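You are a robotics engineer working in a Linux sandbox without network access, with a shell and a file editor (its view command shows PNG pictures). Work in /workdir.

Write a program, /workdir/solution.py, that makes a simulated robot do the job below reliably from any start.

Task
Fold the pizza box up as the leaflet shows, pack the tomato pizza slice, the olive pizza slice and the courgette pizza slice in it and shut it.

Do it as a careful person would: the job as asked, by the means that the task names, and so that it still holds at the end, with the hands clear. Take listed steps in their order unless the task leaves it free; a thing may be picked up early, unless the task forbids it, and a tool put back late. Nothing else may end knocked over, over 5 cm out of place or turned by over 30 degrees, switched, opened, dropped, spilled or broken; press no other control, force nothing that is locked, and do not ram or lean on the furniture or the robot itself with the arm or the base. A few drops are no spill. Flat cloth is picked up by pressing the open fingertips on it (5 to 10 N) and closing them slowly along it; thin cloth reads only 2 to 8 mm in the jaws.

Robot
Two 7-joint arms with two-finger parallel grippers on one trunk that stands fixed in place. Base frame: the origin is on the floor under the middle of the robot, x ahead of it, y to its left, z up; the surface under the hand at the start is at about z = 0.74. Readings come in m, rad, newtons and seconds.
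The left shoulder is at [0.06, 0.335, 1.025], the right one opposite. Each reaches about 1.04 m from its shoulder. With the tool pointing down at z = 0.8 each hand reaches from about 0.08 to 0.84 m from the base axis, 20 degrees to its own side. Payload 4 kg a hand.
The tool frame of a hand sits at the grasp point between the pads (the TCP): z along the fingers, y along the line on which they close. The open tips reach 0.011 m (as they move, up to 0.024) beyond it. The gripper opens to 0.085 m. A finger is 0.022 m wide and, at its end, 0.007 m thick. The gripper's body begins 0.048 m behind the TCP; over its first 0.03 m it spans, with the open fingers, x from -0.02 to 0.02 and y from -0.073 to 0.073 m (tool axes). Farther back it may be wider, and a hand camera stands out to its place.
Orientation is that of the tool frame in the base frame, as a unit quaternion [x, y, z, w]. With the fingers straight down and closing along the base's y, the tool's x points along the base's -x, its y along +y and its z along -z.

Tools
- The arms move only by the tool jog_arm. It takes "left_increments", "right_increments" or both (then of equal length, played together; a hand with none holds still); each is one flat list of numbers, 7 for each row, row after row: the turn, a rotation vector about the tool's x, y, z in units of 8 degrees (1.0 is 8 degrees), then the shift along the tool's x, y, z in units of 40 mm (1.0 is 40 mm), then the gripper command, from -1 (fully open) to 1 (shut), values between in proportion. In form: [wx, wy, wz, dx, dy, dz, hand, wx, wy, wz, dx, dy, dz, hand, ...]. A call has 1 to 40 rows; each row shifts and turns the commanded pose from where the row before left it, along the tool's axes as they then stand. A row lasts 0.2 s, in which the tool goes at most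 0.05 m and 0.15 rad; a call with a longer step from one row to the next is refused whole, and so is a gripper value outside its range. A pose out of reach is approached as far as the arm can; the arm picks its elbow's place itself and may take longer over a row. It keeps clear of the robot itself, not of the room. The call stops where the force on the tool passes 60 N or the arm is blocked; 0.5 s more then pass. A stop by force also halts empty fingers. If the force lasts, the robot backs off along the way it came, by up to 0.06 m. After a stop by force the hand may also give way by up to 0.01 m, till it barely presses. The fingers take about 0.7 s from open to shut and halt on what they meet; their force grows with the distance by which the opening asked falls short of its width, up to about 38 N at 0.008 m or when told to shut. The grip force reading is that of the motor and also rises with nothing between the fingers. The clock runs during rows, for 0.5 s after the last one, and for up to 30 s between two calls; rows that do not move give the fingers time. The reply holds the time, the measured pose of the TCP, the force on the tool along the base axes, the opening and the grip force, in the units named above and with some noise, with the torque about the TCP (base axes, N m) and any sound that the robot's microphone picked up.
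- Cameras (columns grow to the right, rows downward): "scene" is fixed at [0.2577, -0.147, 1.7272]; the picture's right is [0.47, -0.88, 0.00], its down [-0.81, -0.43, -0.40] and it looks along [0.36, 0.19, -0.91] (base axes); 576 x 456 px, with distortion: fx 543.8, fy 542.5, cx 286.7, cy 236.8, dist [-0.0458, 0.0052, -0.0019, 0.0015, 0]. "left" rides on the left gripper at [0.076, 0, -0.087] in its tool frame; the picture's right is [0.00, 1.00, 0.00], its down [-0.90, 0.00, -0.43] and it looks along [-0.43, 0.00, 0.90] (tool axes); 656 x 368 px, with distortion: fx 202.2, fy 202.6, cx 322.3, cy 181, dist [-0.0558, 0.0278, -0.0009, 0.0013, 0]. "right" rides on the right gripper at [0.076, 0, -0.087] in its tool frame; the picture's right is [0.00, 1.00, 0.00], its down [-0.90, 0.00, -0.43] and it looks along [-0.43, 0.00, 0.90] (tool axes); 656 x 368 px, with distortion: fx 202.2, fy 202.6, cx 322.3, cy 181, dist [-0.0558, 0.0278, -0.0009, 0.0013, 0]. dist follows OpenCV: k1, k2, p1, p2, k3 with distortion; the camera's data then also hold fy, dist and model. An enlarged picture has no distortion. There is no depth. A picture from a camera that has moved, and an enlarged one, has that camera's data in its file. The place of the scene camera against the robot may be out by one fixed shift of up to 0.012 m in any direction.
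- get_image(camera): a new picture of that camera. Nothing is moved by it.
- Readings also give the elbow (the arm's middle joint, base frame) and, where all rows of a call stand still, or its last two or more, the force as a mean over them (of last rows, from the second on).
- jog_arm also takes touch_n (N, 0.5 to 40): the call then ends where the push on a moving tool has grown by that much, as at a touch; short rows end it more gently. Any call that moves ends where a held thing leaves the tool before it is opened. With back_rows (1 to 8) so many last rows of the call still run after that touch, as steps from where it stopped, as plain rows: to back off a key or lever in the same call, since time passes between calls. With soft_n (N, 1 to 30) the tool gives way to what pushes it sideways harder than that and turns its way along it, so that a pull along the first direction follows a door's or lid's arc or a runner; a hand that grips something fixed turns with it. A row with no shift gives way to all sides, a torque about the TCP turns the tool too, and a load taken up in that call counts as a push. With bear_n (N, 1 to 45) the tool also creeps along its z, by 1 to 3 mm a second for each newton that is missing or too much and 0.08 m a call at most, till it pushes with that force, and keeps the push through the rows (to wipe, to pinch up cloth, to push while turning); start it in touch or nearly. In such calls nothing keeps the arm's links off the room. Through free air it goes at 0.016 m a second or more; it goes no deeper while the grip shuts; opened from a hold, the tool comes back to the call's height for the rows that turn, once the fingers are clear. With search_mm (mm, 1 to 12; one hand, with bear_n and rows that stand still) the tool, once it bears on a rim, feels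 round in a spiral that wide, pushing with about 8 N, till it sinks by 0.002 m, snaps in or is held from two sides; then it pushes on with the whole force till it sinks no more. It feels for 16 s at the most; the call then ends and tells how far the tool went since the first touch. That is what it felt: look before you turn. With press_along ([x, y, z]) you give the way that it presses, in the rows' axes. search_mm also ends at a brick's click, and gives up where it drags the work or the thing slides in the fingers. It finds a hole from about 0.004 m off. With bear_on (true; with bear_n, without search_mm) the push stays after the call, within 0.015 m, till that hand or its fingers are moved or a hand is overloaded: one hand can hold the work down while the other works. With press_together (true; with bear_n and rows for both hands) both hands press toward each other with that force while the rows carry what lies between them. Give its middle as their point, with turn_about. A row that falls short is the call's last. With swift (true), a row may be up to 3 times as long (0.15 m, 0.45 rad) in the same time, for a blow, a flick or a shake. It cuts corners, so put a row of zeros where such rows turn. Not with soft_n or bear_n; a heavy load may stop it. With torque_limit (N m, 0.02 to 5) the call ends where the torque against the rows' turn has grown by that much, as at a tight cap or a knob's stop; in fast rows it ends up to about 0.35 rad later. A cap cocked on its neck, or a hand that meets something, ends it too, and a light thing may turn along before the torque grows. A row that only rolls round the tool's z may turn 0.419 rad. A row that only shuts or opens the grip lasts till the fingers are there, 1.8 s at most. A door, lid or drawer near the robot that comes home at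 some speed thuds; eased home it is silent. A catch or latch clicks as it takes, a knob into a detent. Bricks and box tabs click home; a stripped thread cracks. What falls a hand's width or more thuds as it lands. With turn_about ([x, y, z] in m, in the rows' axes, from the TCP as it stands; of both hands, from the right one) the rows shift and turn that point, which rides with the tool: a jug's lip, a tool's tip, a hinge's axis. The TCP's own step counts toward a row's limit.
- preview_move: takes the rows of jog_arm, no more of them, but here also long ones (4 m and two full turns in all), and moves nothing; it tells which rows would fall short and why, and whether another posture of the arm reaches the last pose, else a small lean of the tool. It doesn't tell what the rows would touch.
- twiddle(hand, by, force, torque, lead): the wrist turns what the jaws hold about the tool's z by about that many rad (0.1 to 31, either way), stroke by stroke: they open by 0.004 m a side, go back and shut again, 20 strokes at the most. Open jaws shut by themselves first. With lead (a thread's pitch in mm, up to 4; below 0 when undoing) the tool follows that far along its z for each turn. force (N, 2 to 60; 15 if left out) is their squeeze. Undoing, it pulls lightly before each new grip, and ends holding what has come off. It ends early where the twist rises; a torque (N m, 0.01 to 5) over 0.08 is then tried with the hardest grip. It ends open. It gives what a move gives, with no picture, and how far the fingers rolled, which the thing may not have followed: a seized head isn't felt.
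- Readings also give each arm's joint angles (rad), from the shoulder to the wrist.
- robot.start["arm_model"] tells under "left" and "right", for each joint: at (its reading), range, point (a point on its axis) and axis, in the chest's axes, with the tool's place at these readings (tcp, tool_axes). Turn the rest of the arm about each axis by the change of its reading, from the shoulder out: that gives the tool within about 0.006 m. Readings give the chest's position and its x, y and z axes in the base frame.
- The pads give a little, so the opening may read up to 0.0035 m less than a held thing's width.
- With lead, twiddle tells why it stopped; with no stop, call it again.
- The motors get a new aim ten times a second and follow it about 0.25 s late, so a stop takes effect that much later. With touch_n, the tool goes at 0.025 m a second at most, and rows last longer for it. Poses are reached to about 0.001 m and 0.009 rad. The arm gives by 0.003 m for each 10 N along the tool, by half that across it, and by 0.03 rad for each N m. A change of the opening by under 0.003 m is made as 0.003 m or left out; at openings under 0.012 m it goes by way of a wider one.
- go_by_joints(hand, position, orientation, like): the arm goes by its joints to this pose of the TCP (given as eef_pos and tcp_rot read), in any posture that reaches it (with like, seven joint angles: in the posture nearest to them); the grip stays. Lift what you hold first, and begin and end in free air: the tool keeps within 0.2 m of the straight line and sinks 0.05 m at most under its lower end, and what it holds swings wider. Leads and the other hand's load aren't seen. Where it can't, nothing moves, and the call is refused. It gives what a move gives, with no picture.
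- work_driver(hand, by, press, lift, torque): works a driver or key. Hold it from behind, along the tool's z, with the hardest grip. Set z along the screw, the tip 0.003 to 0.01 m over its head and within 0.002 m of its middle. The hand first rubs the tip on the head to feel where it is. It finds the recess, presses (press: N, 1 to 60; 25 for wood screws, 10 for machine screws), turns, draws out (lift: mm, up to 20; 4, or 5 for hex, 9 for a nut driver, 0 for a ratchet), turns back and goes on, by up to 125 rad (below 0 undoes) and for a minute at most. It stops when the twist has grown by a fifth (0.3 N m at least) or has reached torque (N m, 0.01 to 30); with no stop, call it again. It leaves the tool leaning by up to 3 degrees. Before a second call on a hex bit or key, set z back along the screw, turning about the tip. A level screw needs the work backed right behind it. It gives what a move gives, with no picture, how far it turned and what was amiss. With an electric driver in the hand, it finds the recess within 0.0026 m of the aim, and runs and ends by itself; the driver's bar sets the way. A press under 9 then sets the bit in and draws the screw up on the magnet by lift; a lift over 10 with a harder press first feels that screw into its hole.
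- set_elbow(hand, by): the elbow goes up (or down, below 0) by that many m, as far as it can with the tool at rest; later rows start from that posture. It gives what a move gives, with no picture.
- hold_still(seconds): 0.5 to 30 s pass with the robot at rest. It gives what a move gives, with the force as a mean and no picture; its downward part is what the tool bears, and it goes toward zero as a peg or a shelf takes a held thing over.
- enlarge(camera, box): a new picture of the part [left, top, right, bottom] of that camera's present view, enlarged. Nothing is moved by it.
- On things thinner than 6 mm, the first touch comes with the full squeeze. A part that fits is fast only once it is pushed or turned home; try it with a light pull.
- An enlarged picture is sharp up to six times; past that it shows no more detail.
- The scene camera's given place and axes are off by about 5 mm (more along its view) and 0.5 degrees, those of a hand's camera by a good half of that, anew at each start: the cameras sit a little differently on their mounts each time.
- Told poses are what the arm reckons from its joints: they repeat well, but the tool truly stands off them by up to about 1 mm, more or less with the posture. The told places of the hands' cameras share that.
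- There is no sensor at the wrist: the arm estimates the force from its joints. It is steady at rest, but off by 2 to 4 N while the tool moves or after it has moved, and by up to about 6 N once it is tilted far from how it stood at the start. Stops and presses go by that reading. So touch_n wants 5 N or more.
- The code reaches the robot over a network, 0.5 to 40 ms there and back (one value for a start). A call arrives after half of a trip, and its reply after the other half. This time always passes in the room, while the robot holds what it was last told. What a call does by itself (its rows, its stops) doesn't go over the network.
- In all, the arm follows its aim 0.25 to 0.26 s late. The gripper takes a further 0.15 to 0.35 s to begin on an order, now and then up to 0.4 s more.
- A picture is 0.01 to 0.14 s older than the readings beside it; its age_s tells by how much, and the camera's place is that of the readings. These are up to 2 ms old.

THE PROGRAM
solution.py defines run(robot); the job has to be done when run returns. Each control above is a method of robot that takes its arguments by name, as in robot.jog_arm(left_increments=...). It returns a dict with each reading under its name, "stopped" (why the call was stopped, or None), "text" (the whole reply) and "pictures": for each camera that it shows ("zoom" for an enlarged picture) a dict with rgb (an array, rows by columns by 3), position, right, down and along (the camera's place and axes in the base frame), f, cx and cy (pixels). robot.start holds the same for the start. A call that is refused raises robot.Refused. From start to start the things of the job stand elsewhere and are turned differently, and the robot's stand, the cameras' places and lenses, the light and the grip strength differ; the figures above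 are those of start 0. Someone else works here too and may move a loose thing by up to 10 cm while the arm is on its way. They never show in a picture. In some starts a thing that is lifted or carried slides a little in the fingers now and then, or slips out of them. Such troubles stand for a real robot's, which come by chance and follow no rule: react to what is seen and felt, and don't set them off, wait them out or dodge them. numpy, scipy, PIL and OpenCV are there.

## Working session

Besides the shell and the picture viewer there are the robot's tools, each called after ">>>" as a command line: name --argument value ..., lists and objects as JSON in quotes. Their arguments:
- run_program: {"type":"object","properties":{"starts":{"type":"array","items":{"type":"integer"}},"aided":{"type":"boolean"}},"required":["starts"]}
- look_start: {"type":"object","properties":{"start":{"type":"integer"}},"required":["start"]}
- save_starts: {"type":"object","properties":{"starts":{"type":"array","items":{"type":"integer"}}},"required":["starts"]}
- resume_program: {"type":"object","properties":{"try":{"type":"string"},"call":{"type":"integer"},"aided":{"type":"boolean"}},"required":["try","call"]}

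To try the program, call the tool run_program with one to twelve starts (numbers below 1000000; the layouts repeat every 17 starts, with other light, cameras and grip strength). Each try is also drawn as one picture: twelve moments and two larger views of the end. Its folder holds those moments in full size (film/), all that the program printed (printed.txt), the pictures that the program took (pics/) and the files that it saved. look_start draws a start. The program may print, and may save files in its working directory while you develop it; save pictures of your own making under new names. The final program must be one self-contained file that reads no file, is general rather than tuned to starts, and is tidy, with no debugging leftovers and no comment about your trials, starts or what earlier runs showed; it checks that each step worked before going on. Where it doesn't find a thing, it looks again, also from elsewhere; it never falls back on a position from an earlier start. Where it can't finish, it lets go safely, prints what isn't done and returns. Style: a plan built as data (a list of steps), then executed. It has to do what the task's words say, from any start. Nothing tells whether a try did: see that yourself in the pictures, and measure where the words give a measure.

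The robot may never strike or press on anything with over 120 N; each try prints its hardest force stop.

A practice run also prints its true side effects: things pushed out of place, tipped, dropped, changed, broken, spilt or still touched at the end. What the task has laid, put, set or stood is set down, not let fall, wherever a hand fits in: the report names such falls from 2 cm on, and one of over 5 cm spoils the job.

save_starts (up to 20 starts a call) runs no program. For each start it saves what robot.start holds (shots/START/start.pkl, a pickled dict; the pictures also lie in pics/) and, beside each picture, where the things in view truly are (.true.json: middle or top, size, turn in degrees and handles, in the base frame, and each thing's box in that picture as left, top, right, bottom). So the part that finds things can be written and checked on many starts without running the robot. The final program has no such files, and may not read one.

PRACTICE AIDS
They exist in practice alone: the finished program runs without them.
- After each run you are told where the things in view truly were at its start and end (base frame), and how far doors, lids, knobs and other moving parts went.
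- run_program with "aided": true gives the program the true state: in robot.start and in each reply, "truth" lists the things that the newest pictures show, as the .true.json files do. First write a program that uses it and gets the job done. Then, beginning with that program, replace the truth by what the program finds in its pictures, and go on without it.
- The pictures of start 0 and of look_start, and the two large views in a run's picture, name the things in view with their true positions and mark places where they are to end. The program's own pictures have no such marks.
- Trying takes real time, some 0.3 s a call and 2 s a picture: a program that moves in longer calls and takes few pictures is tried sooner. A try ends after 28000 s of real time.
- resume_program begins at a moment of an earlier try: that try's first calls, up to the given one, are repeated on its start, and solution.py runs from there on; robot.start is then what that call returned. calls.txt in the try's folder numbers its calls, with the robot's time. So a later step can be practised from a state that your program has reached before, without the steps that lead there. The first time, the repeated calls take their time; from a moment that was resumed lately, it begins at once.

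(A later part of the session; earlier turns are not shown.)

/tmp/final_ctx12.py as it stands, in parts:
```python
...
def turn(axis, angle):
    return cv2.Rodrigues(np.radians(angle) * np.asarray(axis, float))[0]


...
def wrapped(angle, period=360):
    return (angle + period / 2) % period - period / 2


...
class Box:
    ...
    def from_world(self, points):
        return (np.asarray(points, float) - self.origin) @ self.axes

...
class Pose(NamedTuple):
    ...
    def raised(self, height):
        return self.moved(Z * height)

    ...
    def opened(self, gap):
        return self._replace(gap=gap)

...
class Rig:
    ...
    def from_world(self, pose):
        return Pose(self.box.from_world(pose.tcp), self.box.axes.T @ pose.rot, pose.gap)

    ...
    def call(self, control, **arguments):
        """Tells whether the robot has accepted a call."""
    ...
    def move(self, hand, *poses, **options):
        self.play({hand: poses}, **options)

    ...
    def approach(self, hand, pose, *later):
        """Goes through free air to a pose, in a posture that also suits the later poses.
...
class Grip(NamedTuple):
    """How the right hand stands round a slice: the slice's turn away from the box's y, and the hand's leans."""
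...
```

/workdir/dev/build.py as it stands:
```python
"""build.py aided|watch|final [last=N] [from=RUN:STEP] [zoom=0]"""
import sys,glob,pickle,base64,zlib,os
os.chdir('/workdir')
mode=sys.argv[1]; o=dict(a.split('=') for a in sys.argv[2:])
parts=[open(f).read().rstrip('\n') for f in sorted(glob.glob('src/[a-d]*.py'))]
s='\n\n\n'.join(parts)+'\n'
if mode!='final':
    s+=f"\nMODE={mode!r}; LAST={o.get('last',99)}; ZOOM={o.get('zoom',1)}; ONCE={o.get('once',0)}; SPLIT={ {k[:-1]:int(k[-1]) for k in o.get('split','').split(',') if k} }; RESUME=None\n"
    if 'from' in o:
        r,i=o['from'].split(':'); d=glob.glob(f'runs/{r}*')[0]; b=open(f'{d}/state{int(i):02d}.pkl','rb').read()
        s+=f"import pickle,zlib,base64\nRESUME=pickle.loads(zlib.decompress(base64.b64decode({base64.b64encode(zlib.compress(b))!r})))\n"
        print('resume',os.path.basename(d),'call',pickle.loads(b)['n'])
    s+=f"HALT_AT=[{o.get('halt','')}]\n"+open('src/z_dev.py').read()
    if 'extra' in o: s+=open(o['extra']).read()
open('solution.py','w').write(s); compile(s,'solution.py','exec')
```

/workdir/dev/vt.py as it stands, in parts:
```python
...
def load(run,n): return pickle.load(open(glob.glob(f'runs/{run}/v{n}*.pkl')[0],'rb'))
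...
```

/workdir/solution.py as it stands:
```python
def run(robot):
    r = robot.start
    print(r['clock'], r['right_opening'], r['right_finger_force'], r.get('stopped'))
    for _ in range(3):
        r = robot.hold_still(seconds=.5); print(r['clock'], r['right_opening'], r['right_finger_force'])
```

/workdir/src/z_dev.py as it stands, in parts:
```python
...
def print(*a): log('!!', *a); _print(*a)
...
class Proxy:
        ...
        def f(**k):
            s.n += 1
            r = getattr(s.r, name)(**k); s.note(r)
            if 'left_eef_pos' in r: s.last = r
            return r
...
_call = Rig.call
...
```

```bash
cd /workdir; cp /tmp/final_ctx12.py solution.py; cat dev/g1.py dev/g2.py | cut -c1-220; python3 - <<'EOF'
import pickle,glob,numpy as np,collections
A=collections.defaultdict(list)
for d in sorted(glob.glob('runs/086_*/trials.pkl')):
    for kind,k,p,R in pickle.load(open(d,'rb')): A[p].append(R)
for p in [(38.5,),(41.5,38.5)]:
    print(p)
    print('  '.join(' '.join(f"{'!' if r[0] else ''}{r[1]:.1f}/{r[2]}({r[3]:.1f})" if i<len(p) else f'{r[1]:.1f}' for i,r in enumerate(R))+';' for R in A[p]))
EOF
```

```text
def run(robot):
    proxy = Proxy(robot); job = Job(proxy); rig = job.rig; rig.call = lambda c, **k: _call(rig, c, **k)
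    rng = np.random.default_rng(int(robot.start['right_eef_pos'][0] * 1e4))
    T = dict(proxy.T); job.box.origin = np.array([550., 100, TABLE])
    def g(gap):
        t = rig.reading['clock']; st = ''
        try: rig.grip('right', gap)
        except Halt: st = '!'
        return note(t, st)
    def note(t, st):
        r = rig.reading; return f"{r['right_opening']*1000:.1f}/{r['right_finger_force']}{st}" + (f"({r['clock']-t:.1f})" if r['clock'] - t > 1.75 else '')
    def slow(gaps, dz):
        p = rig.aimed('right'); st = ''
        try: rig.move('right', *[p.opened(a).raised(dz * (i % 2)) for i, a in enumerate(gaps)], p.opened(gaps[-1]))
        except Halt: st = '!'
        return note(rig.reading['clock'], st)
    P = PROFILES
    first = int(rng.integers(len(P)))
    for i, kind in enumerate(SLOTS):
        t = T[kind + ' pizza slice']; c = job.box.from_world(np.array(t['centre']) * 1000 - 10 * Z); h = wrapped(t['yaw'] - 90, 180)
        grip = Grip(h, (10, 0)); rig.approach('right', grip.at(c, 110), grip.at(c, 10)); rig.move('right', grip.at(c, c[2] + 28), grip.at(c, c[2]))
        name = list(P)[(first + i) % len(P)]; o = []
        for k in range(N):
            _time.sleep(rng.uniform(0, .1))
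            rig.move('right', grip.at(c + np.r_[rng.uniform(-1, 1, 2), 0], c[2] + rng.uniform(-.7, .7), 47 + rng.uniform(-.5, .5)))
            s = P[name](g, slow); o.append(s)
            f = rig.squeeze('right'); g(47)
            if '!' in s or f > 8 or (f < 1.2 and name != 'D'): break
        log(kind, name, len(o), ' '.join(o[:2]), '...', ' '.join(o[-3:]))
        rig.move('right', grip.at(c, 110))
N = 25
PROFILES = dict(
    A=lambda g, slow: g(35),
    B=lambda g, slow: g(41.5) + '>' + g(38.3) + '>' + g(35),
    C=lambda g, slow: slow(np.arange(45, 34.9, -1), .3),
    E=lambda g, slow: slow(np.arange(43, 34.9, -.25), .3),
    D=lambda g, slow: g(41.5) + '>' + g(38),
)
def run(robot):
    proxy = Proxy(robot); job = Job(proxy); rig = job.rig; rig.call = lambda c, **k: _call(rig, c, **k)
    rng = np.random.default_rng(int(robot.start['right_eef_pos'][0] * 1e4))
    T = dict(proxy.T); job.box.origin = np.array([550., 100, TABLE])
    def do(f, *a, **k):
        t = rig.reading['clock']; st = ''
        try: f(*a, **k)
        except Halt: st = '!'
        r = rig.reading; return f"{r['right_opening']*1000:.1f}/{r['right_finger_force']}{st}" + (f"({r['clock']-t:.1f})" if r['clock'] - t > 1.85 else '')
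    P = [(60, 38), (47, 38), (47, 39), (42, 38.5), (47, 37), (60, 39)]
    first = int(rng.integers(len(P)))
    for i, kind in enumerate(SLOTS):
        t = T[kind + ' pizza slice']; c = job.box.from_world(np.array(t['centre']) * 1000 - 10 * Z); h = wrapped(t['yaw'] - 90, 180)
        grip = Grip(h, (10, 0)); rig.approach('right', grip.at(c, 110), grip.at(c, 10)); rig.move('right', grip.at(c, c[2] + 28), grip.at(c, c[2]))
        wide, ask = P[(first + i) % len(P)]; log(kind, wide, ask); ok = []
        for k in range(15):
            _time.sleep(rng.uniform(0, .1))
            p = grip.at(c + np.r_[rng.uniform(-1, 1, 2), 0], c[2] + rng.uniform(-.7, .7), wide)
            s0 = do(rig.move, 'right', p)
            s = [do(rig.grip, 'right', ask), do(rig.wait, 1.0), do(rig.move, 'right', p.opened(ask).raised(9), p.opened(ask).raised(9).moved((12, 0, 0)), p.opened(ask).raised(9), p.opened(ask))]
            f = rig.squeeze('right'); s.append(do(rig.grip, 'right', max(wide, 44)))
            line = ' '.join([s0] + s)
            if '!' in line or '(' in line or max(float(x.split('/')[1].strip('!').split('(')[0]) for x in s[:1]) > 5 or f < .8: log('   ', k, line)
            else: ok.append((rig.reading and float(s[2].split('/')[0]), f))
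        if ok: log('    plain', len(ok), np.min(ok, 0), np.max(ok, 0), 'last', ok[-1])
        rig.move('right', grip.at(c, 110))
(38.5,)
38.9/1.8(1.4) 38.9;  37.7/2.1(1.6) 37.7;  38.5/1.0(1.7) 38.5;  38.9/1.3(1.5) 38.9;  38.9/1.1(1.4) 38.9;  37.4/2.4(1.5) 37.4;  39.2/1.3(1.3) 39.2;  37.7/2.5(1.4) 37.7;  38.5/0.3(1.4) 38.5;  38.9/0.5(1.4) 38.9;  38.9/1.2(1.3) 38.9;  38.9/0.9(1.8) 38.9;  !39.2/0.7(2.1) 38.9 38.9;  38.9/1.3(1.4) 38.9;  38.5/0.9(1.4) 38.5;  37.7/1.6(1.8) 37.7;  37.7/1.1(1.4) 37.7;  38.9/0.7(1.4) 38.9;  !38.9/0.3(2.2) 39.2 38.9;  38.7/1.0(1.4) 38.7;  !41.3/0.0(2.5) 38.7 38.7;  !38.7/1.6(2.3) 38.7 38.7;  !38.7/1.0(2.1) 38.7 38.7;  !38.5/0.9(2.1) 38.7 38.5;  !38.7/0.7(2.0) 38.7 38.7;  39.3/0.5(1.4) 39.3;  38.7/1.8(1.3) 38.7;  39.3/0.7(1.4) 39.3;  38.7/1.3(1.4) 38.7;  39.3/0.9(1.2) 39.3;  !40.0/0.1(2.2) 40.0 40.0;  !41.5/1.7(2.4) 39.3 39.3;  38.7/1.0(1.6) 38.7;  38.7/1.4(1.6) 38.7;  39.3/0.7(1.4) 39.3;  !38.7/0.1(1.9) 38.7 38.7;  !48.4/0.1(1.9) 38.7 38.7;  37.2/1.9(1.4) 37.2;  38.7/0.4(1.4) 38.7;  39.3/1.0(1.3) 32.5;  !38.0/0.0(2.0) 38.5 38.5;  38.7/1.0(1.5) 39.3;  36.9/18.8(2.4) 39.5;  38.7/0.9(1.5) 38.7;  38.5/1.6(1.4) 38.5;  38.7/0.8(1.6) 38.7;  !38.5/0.1(2.1) 38.7 38.7;  38.7/0.4(1.4) 38.7;  39.1/1.4(1.3) 39.1;  38.7/1.6(1.6) 38.7;  !38.4/0.0(2.0) 38.7 38.7;  37.5/2.1(1.4) 37.5;  38.7/0.8(1.4) 38.7;  38.7/0.8(1.4) 38.7;  37.5/2.4(1.3) 37.5;  !39.1/0.7(2.1) 38.7 39.1;
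(41.5, 38.5)
42.2/1.1(1.6) 38.5/1.9(1.2) 38.5;  41.4/0.0(1.4) 39.2/1.3(0.9) 39.2;  41.1/0.1(1.3) 38.5/1.2(1.5) 38.5;  42.2/1.1(1.3) 38.5/1.9(1.2) 38.5;  42.2/0.1(1.6) 38.5/1.9(1.3) 38.5;  42.2/0.1(1.2) 38.9/1.9(0.9) 38.9;  42.2/0.0(1.4) 37.7/2.4(1.4) 37.7;  42.2/0.6(1.4) !38.9/0.0(1.7) 38.9 38.9;  42.2/0.1(1.4) 39.2/0.2(1.4) 39.2;  42.2/0.0(1.4) 38.5/1.2(1.4) 38.5;  42.2/0.1(1.4) 37.4/2.0(1.5) 37.4;  41.4/0.0(1.4) 39.2/1.2(1.4) 39.2;  41.4/0.1(1.5) 38.9/0.2(1.5) 38.9;  42.2/0.1(1.3) 37.4/2.5(1.0) 37.4;  41.4/0.0(1.2) 38.9/1.3(1.4) 38.9;  41.4/0.1(1.4) 38.9/1.3(0.9) 38.9;  41.4/0.1(1.3) 38.9/1.2(1.4) 38.9;  41.1/0.1(1.4) 38.9/0.8(0.9) 38.5;  41.4/0.2(1.3) 36.6/16.7(1.0) 39.6;  42.0/0.1(1.5) 38.7/1.0(1.4) 38.7;  42.0/1.1(1.4) 38.7/1.2(1.2) 38.7;  42.0/0.5(1.4) 42.8/0.1(1.4) 39.3;  42.0/0.8(1.4) !42.5/0.4(2.1) 38.7 38.7;  41.5/0.1(1.4) 39.3/1.2(1.3) 39.3;  41.5/0.3(1.4) 39.3/1.3(0.9) 41.3 38.7;  41.5/0.4(1.4) 39.3/0.8(1.2) 39.3;  41.5/0.1(1.5) 39.3/1.5(1.3) 39.3;  41.5/0.5(1.4) 39.3/1.1(1.3) 39.3;  41.5/0.1(1.5) 39.3/0.9(1.2) 39.3;  42.0/0.0(1.5) 38.5/1.6(1.4) 38.5;  41.3/0.1(1.4) 38.7/0.9(1.3) 38.7;  41.5/0.4(1.3) 38.7/1.0(1.3) 38.7;  42.0/0.4(1.4) 38.5/1.5(1.4) 38.5;  42.0/0.1(1.3) 37.5/2.9(1.5) 37.5;  41.3/0.0(1.4) 38.5/0.4(1.4) 38.7;  42.1/0.0(1.4) 37.2/2.5(0.9) 36.9;  42.1/0.1(1.4) 37.7/1.3(0.9) 37.2;  41.1/0.1(1.2) 38.7/1.2(0.9) 38.7;  41.6/0.1(1.4) 39.3/0.7(0.9) 39.3;  41.1/0.1(1.6) 38.5/1.1(1.4) 38.5;  41.6/0.0(1.3) 39.3/0.7(1.4) 39.3;  42.1/1.0(1.4) 38.5/1.8(1.3) 38.5;  41.6/0.0(1.4) 39.3/1.3(0.9) 39.3;  41.6/0.1(1.4) 39.3/1.0(0.9) 39.3;  42.1/0.0(1.3) 37.7/1.7(0.9) 37.2;  41.6/0.0(1.4) 38.7/0.8(0.9) 38.7;  41.6/0.1(1.5) 38.5/1.9(1.3) 38.5;  42.1/0.0(1.3) 39.3/0.4(1.4) 39.3;  41.8/0.4(1.4) 38.7/1.9(1.4) 38.7;  41.5/0.3(1.4) 38.4/2.5(1.1) 38.4;  41.5/0.5(1.4) 39.1/1.6(1.1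) 39.1;  41.8/0.0(1.4) 38.1/8.3(0.9) 38.7;  41.8/0.0(1.4) 39.1/1.0(0.9) 39.1;  41.8/0.1(1.3) 38.4/0.4(1.4) 38.4;  41.5/0.5(1.3) 39.1/1.4(1.3) 39.1;  41.8/0.1(1.4) 37.5/1.1(1.4) 37.5;
```

```bash
cd /workdir; cat > dev/g7.py <<'EOF'
PROFILES = [(56, (38.5, 39.7)), (56, (38.5, 38.5, 39.7)), (41.5, (38.5, 39.7)), (41.5, (38.5, 38.5, 39.7)), (56, (38.0, 39.3, 40.6))]
def run(robot):
    proxy = Proxy(robot); job = Job(proxy); rig = job.rig; rig.call = lambda c, **k: _call(rig, c, **k)
    rng = np.random.default_rng(int(robot.start['right_eef_pos'][0] * 1e4))
    T = dict(proxy.T); job.box.origin = np.array([550., 100, TABLE]); S = []
    def do(f, *a, **k):
        t = rig.reading['clock']; st = 0
        try: f(*a, **k)
        except Halt: st = 1
        r = rig.reading; return st, r['right_opening'] * 1000, r['right_finger_force'], r['clock'] - t
    def rows(gaps):
        inc = [v for i, g in enumerate(gaps) for v in (0, 0, 0, .01 * (-1) ** i, 0, 0, 1 - 2 * g / FULL_GAP)]
        if len(gaps) % 2: inc += [0, 0, 0, -.01, 0, 0, inc[-1]]
        rig.aim['right'] = rig.aim['right'].opened(gaps[-1]); rig.call('jog_arm', right_increments=inc)
    for i, kind in enumerate(SLOTS):
        t = T[kind + ' pizza slice']; c = job.box.from_world(np.array(t['centre']) * 1000 - 10 * Z); h = wrapped(t['yaw'] - 90, 180)
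        c = c - turn(Z, t['yaw']) @ X * 6
        grip = Grip(h, (10, 0))
        try: rig.approach('right', grip.at(c, 110), grip.at(c, 10)); rig.move('right', grip.at(c, c[2] + 28), grip.at(c, c[2]))
        except Halt: continue
        for k in range(5):
            F = []
            for p in rng.permutation(len(PROFILES)):
                pre, gaps = PROFILES[p]
                do(rig.move, 'right', grip.at(c + np.r_[rng.uniform(-1.5, 1.5, 2), 0], c[2] + rng.uniform(-.5, .5), 56))
                if pre != 56: do(rig.grip, 'right', pre)
                _time.sleep(rng.uniform(0, .1))
                R = [do(rows, gaps), do(rows, gaps[-1:]), do(rows, gaps[-1:]), do(rig.wait, .5)]
                S.append((kind, k, PROFILES[p], R)); F.append(R[-1][2]); do(rig.grip, 'right', 50)
            _pk.dump(S, open('trials.pkl', 'wb'))
        do(rig.grip, 'right', 60); do(rig.move, 'right', grip.at(c, 110))
EOF
python3 dev/build.py aided extra=dev/g7.py && echo ok
```

```text
ok
```

>>> run_program --starts '[0,2052]' --aided true

```text
start 0: the program ran to its end; ended at 603 s after 493 calls; force stops 0; side effects: none; picture: runs/089_start0/film.png
truly, at the start (base frame, m): pizza box middle [0.581, 0.099, 0.741], turned -11.0 degrees; tomato pizza slice middle [0.662, -0.339, 0.762], turned -7.0 degrees; pizza box inside top [0.581, 0.101, 0.743], turned -11.0 degrees; olive pizza slice middle [0.676, -0.262, 0.762], turned -13.0 degrees; courgette pizza slice middle [0.69, -0.185, 0.762], turned -13.0 degrees; pizza box left side middle [0.466, 0.122, 0.741], turned to 0.0 degrees (shut 90.0, open 0.0); pizza box left back ear middle [0.487, 0.227, 0.741], turned to 0.0 degrees (shut 90.0, open 0.0); pizza box back wall middle [0.602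, 0.204, 0.741], turned to -0.0 degrees (shut 90.0, open 0.0); pizza board middle [0.676, -0.262, 0.746], turned -10.0 degrees; pizza box left front ear middle [0.445, 0.016, 0.741], turned to -0.0 degrees (shut 90.0, open 0.0); pizza box front wall middle [0.56, -0.006, 0.741], turned to -0.0 degrees (shut 90.0, open 0.0); pizza box left lid wing middle [0.517, 0.328, 0.741], turned to 0.0 degrees (shut 90.0, open 0.0); pizza box inner wall middle [0.549, -0.062, 0.741], turned to -0.0 degrees (shut 90.0, open 0.0); pizza box lid middle [0.621, 0.304, 0.741], turned to 0.0 degrees (shut 90.0, open 0.0); pizza box right side middle [0.696, 0.076, 0.741], turned to 0.0 degrees (shut 90.0, open 0.0); pizza box wall top middle [0.554, -0.034, 0.741], turned to -0.0 degrees (shut 90.0, open 0.0)
truly, at the end (base frame, m): pizza box middle [0.581, 0.099, 0.741], turned -11.0 degrees; tomato pizza slice middle [0.667, -0.339, 0.762], turned -7.0 degrees; pizza box inside top [0.581, 0.101, 0.743], turned -11.0 degrees; olive pizza slice middle [0.674, -0.261, 0.762], turned -13.0 degrees; courgette pizza slice middle [0.689, -0.183, 0.762], turned -13.0 degrees; pizza board middle [0.676, -0.262, 0.746], turned -10.0 degrees; pizza box right front ear middle [0.674, -0.029, 0.741], turned to -0.0 degrees (shut 90.0, open 0.0); pizza box inner wall middle [0.549, -0.062, 0.741], turned to -0.0 degrees (shut 90.0, open 0.0); pizza box wall top middle [0.554, -0.034, 0.741], turned to -0.0 degrees (shut 90.0, open 0.0); pizza box front wall middle [0.56, -0.006, 0.741], turned to -0.0 degrees (shut 90.0, open 0.0); pizza box left side middle [0.466, 0.122, 0.741], turned to 0.0 degrees (shut 90.0, open 0.0); pizza box left back ear middle [0.487, 0.227, 0.741], turned to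 0.0 degrees (shut 90.0, open 0.0); pizza box right side middle [0.696, 0.076, 0.741], turned to 0.0 degrees (shut 90.0, open 0.0); pizza box back wall middle [0.602, 0.204, 0.741], turned to -0.0 degrees (shut 90.0, open 0.0); pizza box left front ear middle [0.445, 0.016, 0.741], turned to -0.0 degrees (shut 90.0, open 0.0); pizza box left lid wing middle [0.517, 0.328, 0.741], turned to 0.0 degrees (shut 90.0, open 0.0)
truly, parts that move: pizza box left side turns from 90 (shut) to 0 (open) degrees: 0 at the start, 0 to 0 on the way, 0 at the end; pizza box left back ear turns from 90 (shut) to 0 (open) degrees: 0 at the start, 0 to 0 on the way, 0 at the end; pizza box back wall turns from 90 (shut) to 0 (open) degrees: -0 at the start, -0 to -0 on the way, -0 at the end; pizza box left front ear turns from 90 (shut) to 0 (open) degrees: -0 at the start, -0 to -0 on the way, -0 at the end; pizza box front wall turns from 90 (shut) to 0 (open) degrees: -0 at the start, -0 to -0 on the way, -0 at the end; pizza box left lid wing turns from 90 (shut) to 0 (open) degrees: 0 at the start, 0 to 0 on the way, 0 at the end; pizza box inner wall turns from 90 (shut) to 0 (open) degrees: -0 at the start, -0 to -0 on the way, -0 at the end; pizza box lid turns from 90 (shut) to 0 (open) degrees: 0 at the start, 0 to 0 on the way, 0 at the end

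start 2052: the program ran to its end; ended at 618 s after 493 calls; force stops 0; side effects: none; picture: runs/089_start2052/film.png
truly, at the start (base frame, m): pizza box middle [0.636, 0.193, 0.741], turned 19.0 degrees; tomato pizza slice middle [0.658, -0.135, 0.762], turned -179.0 degrees; pizza box inside top [0.635, 0.195, 0.743], turned 19.0 degrees; olive pizza slice middle [0.655, -0.213, 0.762], turned 175.0 degrees; courgette pizza slice middle [0.653, -0.291, 0.762], turned 175.0 degrees; pizza box left side middle [0.525, 0.155, 0.741], turned to 0.0 degrees (shut 90.0, open 0.0); pizza box left back ear middle [0.49, 0.256, 0.741], turned to 0.0 degrees (shut 90.0, open 0.0); pizza board middle [0.655, -0.213, 0.746], turned 178.0 degrees; pizza box left front ear middle [0.56, 0.053, 0.741], turned to -0.0 degrees (shut 90.0, open 0.0); pizza box left lid wing middle [0.465, 0.359, 0.741], turned to 0.0 degrees (shut 90.0, open 0.0); pizza box back wall middle [0.601, 0.294, 0.741], turned to -0.0 degrees (shut 90.0, open 0.0); pizza box front wall middle [0.671, 0.092, 0.741], turned to -0.0 degrees (shut 90.0, open 0.0); pizza box wall top middle [0.68, 0.064, 0.741], turned to -0.0 degrees (shut 90.0, open 0.0); pizza box lid middle [0.567, 0.391, 0.741], turned to 0.0 degrees (shut 90.0, open 0.0); pizza box inner wall middle [0.69, 0.037, 0.741], turned to -0.0 degrees (shut 90.0, open 0.0); pizza box right side middle [0.746, 0.231, 0.741], turned to 0.0 degrees (shut 90.0, open 0.0)
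truly, at the end (base frame, m): pizza box middle [0.636, 0.193, 0.741], turned 19.0 degrees; tomato pizza slice middle [0.657, -0.134, 0.762], turned -179.0 degrees; pizza box inside top [0.635, 0.195, 0.743], turned 19.0 degrees; olive pizza slice middle [0.655, -0.212, 0.762], turned 175.0 degrees; courgette pizza slice middle [0.649, -0.29, 0.762], turned 175.0 degrees; pizza board middle [0.655, -0.213, 0.746], turned 178.0 degrees; pizza box left side middle [0.525, 0.155, 0.741], turned to 0.0 degrees (shut 90.0, open 0.0); pizza box left back ear middle [0.49, 0.256, 0.741], turned to 0.0 degrees (shut 90.0, open 0.0); pizza box left front ear middle [0.56, 0.053, 0.741], turned to -0.0 degrees (shut 90.0, open 0.0); pizza box inner wall middle [0.69, 0.037, 0.741], turned to -0.0 degrees (shut 90.0, open 0.0); pizza box left lid wing middle [0.465, 0.359, 0.741], turned to 0.0 degrees (shut 90.0, open 0.0); pizza box back wall middle [0.601, 0.294, 0.741], turned to -0.0 degrees (shut 90.0, open 0.0); pizza box wall top middle [0.68, 0.064, 0.741], turned to -0.0 degrees (shut 90.0, open 0.0); pizza box front wall middle [0.671, 0.092, 0.741], turned to -0.0 degrees (shut 90.0, open 0.0); pizza box lid middle [0.567, 0.391, 0.741], turned to 0.0 degrees (shut 90.0, open 0.0); box leaflet middle [0.927, 0.072, 0.873], turned -82.0 degrees
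truly, parts that move: pizza box left side turns from 90 (shut) to 0 (open) degrees: 0 at the start, 0 to 0 on the way, 0 at the end; pizza box left back ear turns from 90 (shut) to 0 (open) degrees: 0 at the start, 0 to 0 on the way, 0 at the end; pizza box left front ear turns from 90 (shut) to 0 (open) degrees: -0 at the start, -0 to -0 on the way, -0 at the end; pizza box left lid wing turns from 90 (shut) to 0 (open) degrees: 0 at the start, 0 to 0 on the way, 0 at the end; pizza box back wall turns from 90 (shut) to 0 (open) degrees: -0 at the start, -0 to -0 on the way, -0 at the end; pizza box front wall turns from 90 (shut) to 0 (open) degrees: -0 at the start, -0 to -0 on the way, -0 at the end; pizza box wall top turns from 90 (shut) to 0 (open) degrees: -0 at the start, -0 to -0 on the way, -0 at the end; pizza box lid turns from 90 (shut) to 0 (open) degrees: 0 at the start, 0 to 0 on the way, 0 at the end
```

```bash
cd /workdir; cp /tmp/final_ctx12.py solution.py; cat > dev/g7a.py <<'EOF'
import pickle,glob,sys,numpy as np,collections
A=collections.defaultdict(list)
for d in sorted(f for r in sys.argv[1:] for f in glob.glob(f'runs/{r}_*/trials.pkl')):
    for kind,k,p,R in pickle.load(open(d,'rb')): A[p].append(R)
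for p,v in A.items():
    odd=[R for R in v if any(r[0] or r[2]>4 for r in R) or np.ptp([r[1] for r in R[1:]])>1 or R[0][1]<R[-1][1]-1.5]
    ok=np.array([R[-1] for R in v if R not in odd])
    print(p,len(v),'odd',len(odd),'open',np.percentile(ok[:,1],[5,25,50,75,95]).round(1),'force',np.percentile(ok[:,2],[5,50,95]).round(1),'t',round(v[0][0][3],2))
    for R in odd[:6]: print('    ',' '.join(f"{'!' if r[0] else ''}{r[1]:.1f}/{r[2]}" for r in R))
EOF
python3 dev/g7a.py 089
```

```text
(56, (38.5, 39.7)) 30 odd 0 open [38.6 38.8 39.2 39.3 39.6] force [0.4 1.2 2. ] t 1.4
(41.5, (38.5, 38.5, 39.7)) 30 odd 0 open [38.5 38.7 38.9 39.3 39.5] force [0.4 1.  1.8] t 1.7
(41.5, (38.5, 39.7)) 30 odd 0 open [38.5 38.7 38.9 39.3 40. ] force [0.2 1.2 1.9] t 1.4
(56, (38.0, 39.3, 40.6)) 30 odd 1 open [40.7 41.1 41.3 41.4 41.5] force [0.  0.2 1.3] t 2.3
     41.4/0.4 43.3/0.0 40.7/1.4 40.7/1.0
(56, (38.5, 38.5, 39.7)) 30 odd 0 open [38.7 38.7 38.9 39.2 39.7] force [0.4 1.2 1.8] t 1.8
```

```bash
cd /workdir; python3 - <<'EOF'
import pickle,glob,numpy as np,collections
for d in sorted(glob.glob('runs/089_*/trials.pkl')):
    S=pickle.load(open(d,'rb'))
    for kind in ('tomato','olive','courgette'):
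        V=[(p,R) for kk,k,p,R in S if kk==kind and p[1][-1]<40]
        print(d[5:-11],kind,' '.join(f"{np.mean([r[1] for r in R[1:]]):.1f}/{np.mean([r[2] for r in R[1:]]):.1f}" for p,R in V))
    A=collections.defaultdict(list)
    for kk,k,p,R in S: A[p].append(R[0][3])
    for p,v in A.items(): print(p,np.sort(v).round(1))
EOF
```

```text
089_start0 tomato 38.9/1.4 38.5/1.3 39.2/1.4 39.2/1.6 39.6/0.9 38.9/1.6 40.0/0.6 39.2/0.9 38.9/0.8 39.2/1.0 38.5/1.1 38.9/0.7 38.9/1.1 40.3/0.5 38.9/0.9 38.9/0.9 38.5/1.2 38.9/1.0 39.2/1.1 38.9/1.1
089_start0 olive 39.2/1.4 38.9/1.9 39.2/1.2 39.6/1.3 38.9/1.5 39.2/1.2 38.9/2.1 39.2/0.3 39.2/0.7 38.5/0.2 38.9/0.8 38.9/0.7 38.8/0.9 38.9/0.5 38.9/0.8 39.2/0.8 39.2/0.2 38.8/1.1 38.9/0.5 39.2/1.0
089_start0 courgette 38.5/1.7 38.9/1.3 39.2/1.4 38.9/1.9 39.2/1.3 39.6/1.2 38.9/1.6 39.2/1.6 38.9/1.9 38.5/1.6 38.9/1.7 38.5/2.2 38.9/1.5 39.2/1.4 38.9/1.4 38.5/2.1 38.9/1.9 38.5/1.9 38.9/1.7 38.5/1.9
(56, (38.5, 39.7)) [1.3 1.4 1.4 1.4 1.4 1.4 1.4 1.4 1.4 1.4 1.5 1.5 1.6 1.7 2.4]
(41.5, (38.5, 38.5, 39.7)) [1.3 1.4 1.4 1.4 1.4 1.4 1.4 1.4 1.6 1.6 1.7 1.8 1.8 1.8 1.8]
(41.5, (38.5, 39.7)) [1.  1.  1.1 1.3 1.3 1.4 1.4 1.4 1.4 1.5 1.5 1.5 1.5 1.7 2.1]
(56, (38.0, 39.3, 40.6)) [2.1 2.2 2.2 2.2 2.2 2.2 2.3 2.3 2.3 2.4 2.4 2.4 2.5 2.5 2.5]
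(56, (38.5, 38.5, 39.7)) [1.7 1.7 1.7 1.8 1.8 1.8 1.8 1.8 1.8 1.8 1.8 1.9 2.  2.  2. ]
089_start2052 tomato 38.7/1.2 39.3/1.2 39.5/1.4 40.0/0.3 39.3/0.9 39.4/1.4 40.6/0.6 38.7/1.1 39.3/1.3 39.5/0.8 38.7/0.9 38.7/1.0 39.1/0.8 39.3/1.0 39.4/1.0 38.7/1.1 39.3/1.1 38.7/1.3 39.1/1.0 39.4/0.9
089_start2052 olive 38.7/1.1 39.3/1.4 38.7/1.2 40.5/0.3 39.3/1.1 39.3/0.8 39.3/0.7 38.7/1.2 39.5/0.9 38.7/0.6 38.7/0.6 39.3/1.0 39.5/1.0 38.7/1.2 39.4/0.8 38.6/1.1 38.7/0.9 38.7/0.6 39.4/1.2 38.6/0.9
089_start2052 courgette 39.3/1.2 38.7/1.4 39.3/1.2 39.3/0.9 38.7/1.5 39.3/1.3 38.7/1.7 38.7/1.2 38.5/1.5 39.3/1.2 40.0/0.8 39.3/1.3 39.5/0.8 39.5/1.0 38.7/1.2 38.5/1.3 38.7/1.2 38.5/1.6 38.7/1.1 39.3/1.2
(56, (38.5, 39.7)) [1.3 1.4 1.4 1.4 1.4 1.4 1.4 1.4 1.4 1.4 1.4 1.4 1.4 1.4 1.5]
(56, (38.5, 38.5, 39.7)) [1.8 1.8 1.8 1.8 1.8 1.8 1.8 1.8 1.8 1.9 2.  2.  2.2 2.2 2.3]
(41.5, (38.5, 38.5, 39.7)) [1.3 1.3 1.4 1.4 1.4 1.4 1.4 1.4 1.4 1.5 1.5 1.6 1.6 1.8 1.8]
(41.5, (38.5, 39.7)) [0.9 1.  1.  1.  1.1 1.1 1.3 1.4 1.4 1.4 1.5 1.5 1.5 1.6 1.8]
(56, (38.0, 39.3, 40.6)) [2.  2.2 2.2 2.2 2.3 2.3 2.3 2.3 2.3 2.3 2.3 2.4 2.5 2.5 2.8]
```

```bash
cd /workdir; sed -e 's/^PROFILES = .*/PROFILES = [(56, (38.5, 39.7)), (56, (38.5, 38.5, 39.7, 39.7)), (41.5, (38.5, 39.7)), (56, (38.2, 39.6)), (47, (38.5, 39.7))]/' -e 's/    def rows(gaps):/    def rows(gaps, s=.01):/' -e 's/0, 0, 0, .01 \* (-1) \*\* i, 0, 0,/0, 0, 0, s * (-1) ** i, 0, 0,/' -e 's/R = \[do(rows, gaps),/R = [do(rows, gaps, .05),/' -e 's/        if len(gaps) % 2: inc.*//' -e 's/do(rows, gaps\[-1:\])/do(rows, gaps[-1:], 0)/g' dev/g7.py > dev/g8.py; grep -n "rows" dev/g8.py; python3 dev/build.py aided extra=dev/g8.py && echo ok
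```

```text
11:    def rows(gaps, s=.01):
28:                R = [do(rows, gaps, .05), do(rows, gaps[-1:], 0), do(rows, gaps[-1:], 0), do(rig.wait, .5)]
ok
```

>>> run_program --starts '[0,2052]' --aided true

```text
start 0: the program ran to its end; ended at 559 s after 493 calls; force stops 0; side effects: none; picture: runs/090_start0/film.png
truly, at the start (base frame, m): pizza box middle [0.581, 0.099, 0.741], turned -11.0 degrees; tomato pizza slice middle [0.662, -0.339, 0.762], turned -7.0 degrees; pizza box inside top [0.581, 0.101, 0.743], turned -11.0 degrees; olive pizza slice middle [0.676, -0.262, 0.762], turned -13.0 degrees; courgette pizza slice middle [0.69, -0.185, 0.762], turned -13.0 degrees; pizza box left side middle [0.466, 0.122, 0.741], turned to 0.0 degrees (shut 90.0, open 0.0); pizza box left back ear middle [0.487, 0.227, 0.741], turned to 0.0 degrees (shut 90.0, open 0.0); pizza box back wall middle [0.602, 0.204, 0.741], turned to -0.0 degrees (shut 90.0, open 0.0); pizza board middle [0.676, -0.262, 0.746], turned -10.0 degrees; pizza box left front ear middle [0.445, 0.016, 0.741], turned to -0.0 degrees (shut 90.0, open 0.0); pizza box front wall middle [0.56, -0.006, 0.741], turned to -0.0 degrees (shut 90.0, open 0.0); pizza box left lid wing middle [0.517, 0.328, 0.741], turned to 0.0 degrees (shut 90.0, open 0.0); pizza box inner wall middle [0.549, -0.062, 0.741], turned to -0.0 degrees (shut 90.0, open 0.0); pizza box lid middle [0.621, 0.304, 0.741], turned to 0.0 degrees (shut 90.0, open 0.0); pizza box right side middle [0.696, 0.076, 0.741], turned to 0.0 degrees (shut 90.0, open 0.0); pizza box wall top middle [0.554, -0.034, 0.741], turned to -0.0 degrees (shut 90.0, open 0.0)
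truly, at the end (base frame, m): pizza box middle [0.581, 0.099, 0.741], turned -11.0 degrees; tomato pizza slice middle [0.692, -0.342, 0.762], turned -7.0 degrees; pizza box inside top [0.581, 0.101, 0.743], turned -11.0 degrees; olive pizza slice middle [0.698, -0.267, 0.762], turned -13.0 degrees; courgette pizza slice middle [0.718, -0.19, 0.762], turned -13.0 degrees; pizza board middle [0.676, -0.262, 0.746], turned -10.0 degrees; pizza box right front ear middle [0.674, -0.029, 0.741], turned to -0.0 degrees (shut 90.0, open 0.0); pizza box inner wall middle [0.549, -0.062, 0.741], turned to -0.0 degrees (shut 90.0, open 0.0); pizza box wall top middle [0.554, -0.034, 0.741], turned to -0.0 degrees (shut 90.0, open 0.0); pizza box front wall middle [0.56, -0.006, 0.741], turned to -0.0 degrees (shut 90.0, open 0.0); pizza box left side middle [0.466, 0.122, 0.741], turned to 0.0 degrees (shut 90.0, open 0.0); pizza box left back ear middle [0.487, 0.227, 0.741], turned to 0.0 degrees (shut 90.0, open 0.0); pizza box right side middle [0.696, 0.076, 0.741], turned to 0.0 degrees (shut 90.0, open 0.0); pizza box back wall middle [0.602, 0.204, 0.741], turned to -0.0 degrees (shut 90.0, open 0.0); pizza box left front ear middle [0.445, 0.016, 0.741], turned to -0.0 degrees (shut 90.0, open 0.0); pizza box left lid wing middle [0.517, 0.328, 0.741], turned to 0.0 degrees (shut 90.0, open 0.0)
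truly, parts that move: pizza box left side turns from 90 (shut) to 0 (open) degrees: 0 at the start, 0 to 0 on the way, 0 at the end; pizza box left back ear turns from 90 (shut) to 0 (open) degrees: 0 at the start, 0 to 0 on the way, 0 at the end; pizza box back wall turns from 90 (shut) to 0 (open) degrees: -0 at the start, -0 to -0 on the way, -0 at the end; pizza box left front ear turns from 90 (shut) to 0 (open) degrees: -0 at the start, -0 to -0 on the way, -0 at the end; pizza box front wall turns from 90 (shut) to 0 (open) degrees: -0 at the start, -0 to -0 on the way, -0 at the end; pizza box left lid wing turns from 90 (shut) to 0 (open) degrees: 0 at the start, 0 to 0 on the way, 0 at the end; pizza box inner wall turns from 90 (shut) to 0 (open) degrees: -0 at the start, -0 to -0 on the way, -0 at the end; pizza box lid turns from 90 (shut) to 0 (open) degrees: 0 at the start, 0 to 0 on the way, 0 at the end

start 2052: the program ran to its end; ended at 576 s after 493 calls; force stops 0; side effects: none; picture: runs/090_start2052/film.png
truly, at the start (base frame, m): pizza box middle [0.636, 0.193, 0.741], turned 19.0 degrees; tomato pizza slice middle [0.658, -0.135, 0.762], turned -179.0 degrees; pizza box inside top [0.635, 0.195, 0.743], turned 19.0 degrees; olive pizza slice middle [0.655, -0.213, 0.762], turned 175.0 degrees; courgette pizza slice middle [0.653, -0.291, 0.762], turned 175.0 degrees; pizza box left side middle [0.525, 0.155, 0.741], turned to 0.0 degrees (shut 90.0, open 0.0); pizza box left back ear middle [0.49, 0.256, 0.741], turned to 0.0 degrees (shut 90.0, open 0.0); pizza board middle [0.655, -0.213, 0.746], turned 178.0 degrees; pizza box left front ear middle [0.56, 0.053, 0.741], turned to -0.0 degrees (shut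 90.0, open 0.0); pizza box left lid wing middle [0.465, 0.359, 0.741], turned to 0.0 degrees (shut 90.0, open 0.0); pizza box back wall middle [0.601, 0.294, 0.741], turned to -0.0 degrees (shut 90.0, open 0.0); pizza box front wall middle [0.671, 0.092, 0.741], turned to -0.0 degrees (shut 90.0, open 0.0); pizza box wall top middle [0.68, 0.064, 0.741], turned to -0.0 degrees (shut 90.0, open 0.0); pizza box lid middle [0.567, 0.391, 0.741], turned to 0.0 degrees (shut 90.0, open 0.0); pizza box inner wall middle [0.69, 0.037, 0.741], turned to -0.0 degrees (shut 90.0, open 0.0); pizza box right side middle [0.746, 0.231, 0.741], turned to 0.0 degrees (shut 90.0, open 0.0)
truly, at the end (base frame, m): pizza box middle [0.636, 0.193, 0.741], turned 19.0 degrees; tomato pizza slice middle [0.637, -0.135, 0.762], turned -179.0 degrees; pizza box inside top [0.635, 0.195, 0.743], turned 19.0 degrees; olive pizza slice middle [0.672, -0.213, 0.762], turned 175.0 degrees; courgette pizza slice middle [0.674, -0.292, 0.762], turned 175.0 degrees; pizza board middle [0.655, -0.213, 0.746], turned 178.0 degrees; pizza box left side middle [0.525, 0.155, 0.741], turned to 0.0 degrees (shut 90.0, open 0.0); pizza box left back ear middle [0.49, 0.256, 0.741], turned to 0.0 degrees (shut 90.0, open 0.0); pizza box left front ear middle [0.56, 0.053, 0.741], turned to -0.0 degrees (shut 90.0, open 0.0); pizza box inner wall middle [0.69, 0.037, 0.741], turned to -0.0 degrees (shut 90.0, open 0.0); pizza box left lid wing middle [0.465, 0.359, 0.741], turned to 0.0 degrees (shut 90.0, open 0.0); pizza box back wall middle [0.601, 0.294, 0.741], turned to -0.0 degrees (shut 90.0, open 0.0); pizza box wall top middle [0.68, 0.064, 0.741], turned to -0.0 degrees (shut 90.0, open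 0.0); pizza box front wall middle [0.671, 0.092, 0.741], turned to -0.0 degrees (shut 90.0, open 0.0); pizza box lid middle [0.567, 0.391, 0.741], turned to 0.0 degrees (shut 90.0, open 0.0); pizza box right side middle [0.746, 0.231, 0.741], turned to 0.0 degrees (shut 90.0, open 0.0)
truly, parts that move: pizza box left side turns from 90 (shut) to 0 (open) degrees: 0 at the start, 0 to 0 on the way, 0 at the end; pizza box left back ear turns from 90 (shut) to 0 (open) degrees: 0 at the start, 0 to 0 on the way, 0 at the end; pizza box left front ear turns from 90 (shut) to 0 (open) degrees: -0 at the start, -0 to -0 on the way, -0 at the end; pizza box left lid wing turns from 90 (shut) to 0 (open) degrees: 0 at the start, 0 to 0 on the way, 0 at the end; pizza box back wall turns from 90 (shut) to 0 (open) degrees: -0 at the start, -0 to -0 on the way, -0 at the end; pizza box front wall turns from 90 (shut) to 0 (open) degrees: -0 at the start, -0 to -0 on the way, -0 at the end; pizza box wall top turns from 90 (shut) to 0 (open) degrees: -0 at the start, -0 to -0 on the way, -0 at the end; pizza box lid turns from 90 (shut) to 0 (open) degrees: 0 at the start, 0 to 0 on the way, 0 at the end
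```

```bash
cd /workdir; cp /tmp/final_ctx12.py solution.py; python3 dev/g7a.py 090; cat > dev/g7b.py <<'EOF'
import pickle,glob,sys,numpy as np,collections
A=collections.defaultdict(list)
for d in sorted(glob.glob(f'runs/{sys.argv[1]}_*/trials.pkl')):
    S=pickle.load(open(d,'rb'))
    for kind in ('tomato','olive','courgette'):
        V=[(p,R) for kk,k,p,R in S if kk==kind]
        print(d[5:-11],kind[:3],' '.join(f"{np.mean([r[2] for r in R[1:]])/.42+np.mean([r[1] for r in R[1:]]):.0f}" for p,R in V))
    for kk,k,p,R in S: A[p].append(R[0][3])
for p,v in A.items(): print(p,np.percentile(v,[0,50,90,100]).round(1))
EOF
python3 dev/g7b.py 090
```

```text
(56, (38.5, 39.7)) 30 odd 4 open [39.6 40.  40.  40.3 40.5] force [0.  0.8 1.6] t 1.6
     33.3/0.0 40.0/0.6 40.5/0.3 40.5/1.0
     38.0/0.1 40.0/0.0 40.5/0.4 40.5/1.1
     38.5/6.1 40.0/1.0 40.0/0.9 40.0/1.2
     36.7/0.0 39.5/0.7 39.5/0.8 39.5/0.4
(56, (38.2, 39.6)) 30 odd 2 open [39.5 39.6 40.  40.  40.5] force [0.  0.8 1.5] t 1.5
     38.1/1.3 40.7/0.3 38.5/3.3 38.1/1.6
     37.5/3.4 39.5/0.8 39.5/1.4 39.5/0.7
(41.5, (38.5, 39.7)) 30 odd 1 open [38.5 38.7 39.2 40.  40.4] force [0.6 1.1 1.6] t 1.4
     32.8/7.2 40.0/0.0 40.5/0.8 40.5/1.0
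(47, (38.5, 39.7)) 30 odd 0 open [38.5 40.  40.  40.  40.5] force [0.2 0.8 1.8] t 1.6
(56, (38.5, 38.5, 39.7, 39.7)) 30 odd 1 open [39.5 40.  40.  40.3 40.5] force [0.  0.8 1.4] t 1.9
     40.7/0.2 40.7/0.0 39.6/1.6 39.6/0.7
090_start0 tom 43 43 43 42 42 41 41 41 42 42 41 42 42 41 42 41 42 41 41 42 41 42 41 41 42
090_start0 oli 42 43 42 40 40 40 40 40 40 41 40 40 42 41 41 41 40 40 41 41 40 41 41 40 40
090_start0 cou 42 43 42 42 42 43 42 42 42 42 42 42 42 42 43 43 42 42 42 43 42 42 42 42 41
090_start2052 tom 42 42 43 42 42 42 42 43 42 42 42 42 42 42 42 41 43 42 43 42 42 42 42 43 41
090_start2052 oli 42 43 42 42 42 43 43 42 42 43 41 42 41 41 42 41 43 42 42 43 41 43 42 43 41
090_start2052 cou 42 42 43 42 42 42 42 43 43 43 42 43 42 42 42 42 42 41 41 41 41 41 42 42 42
(56, (38.5, 39.7)) [1.4 1.5 1.6 1.7]
(56, (38.2, 39.6)) [1.4 1.5 1.6 1.7]
(41.5, (38.5, 39.7)) [1.  1.5 1.6 1.6]
(47, (38.5, 39.7)) [1.4 1.5 1.6 1.7]
(56, (38.5, 38.5, 39.7, 39.7)) [1.4 1.9 1.9 2.2]
```

```bash
cd /workdir; cat > dev/g9.py <<'EOF'
PROFILES = [(60, (38.5, 39.1)), (60, (38.5, 39.4)), (60, (38.5, 39.7)), (60, (38.0, 39.0))]
def run(robot):
    proxy = Proxy(robot); job = Job(proxy); rig = job.rig; rig.call = lambda c, **k: _call(rig, c, **k)
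    rng = np.random.default_rng(int(robot.start['right_eef_pos'][0] * 1e4))
    T = dict(proxy.T); job.box.origin = np.array([550., 100, TABLE]); S = []
    def do(f, *a, **k):
        t = rig.reading['clock']; st = 0
        try: f(*a, **k)
        except Halt: st = 1
        r = rig.reading; return st, r['right_opening'] * 1000, r['right_finger_force'], r['clock'] - t
    for i, kind in enumerate(SLOTS):
        t = T[kind + ' pizza slice']; c = job.box.from_world(np.array(t['centre']) * 1000 - 10 * Z); h = wrapped(t['yaw'] - 90, 180)
        c = c - turn(Z, t['yaw']) @ X * 6
        grip = Grip(h, (10, 0))
        try: rig.approach('right', grip.at(c, 110), grip.at(c, 10)); rig.move('right', grip.at(c, c[2] + 28), grip.at(c, c[2]))
        except Halt: continue
        for k in range(6):
            for p in rng.permutation(len(PROFILES)):
                pre, gaps = PROFILES[p]
                P = grip.at(c + np.r_[rng.uniform(-1.5, 1.5, 2), 0], c[2] + rng.uniform(-.5, .5), pre)
                do(rig.move, 'right', P)
                _time.sleep(rng.uniform(0, .1)); H = P.opened(gaps[-1])
                R = [do(rig.move, 'right', *[P.opened(g) for g in gaps]), do(rig.wait, .5), do(rig.move, 'right', H.raised(8), H.raised(8), H), do(rig.wait, .5)]
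                S.append((kind, k, PROFILES[p], R)); do(rig.grip, 'right', 50)
            _pk.dump(S, open('trials.pkl', 'wb'))
        do(rig.grip, 'right', 60); do(rig.move, 'right', grip.at(c, 110))
EOF
python3 dev/build.py aided extra=dev/g9.py && echo ok
```

```text
ok
```

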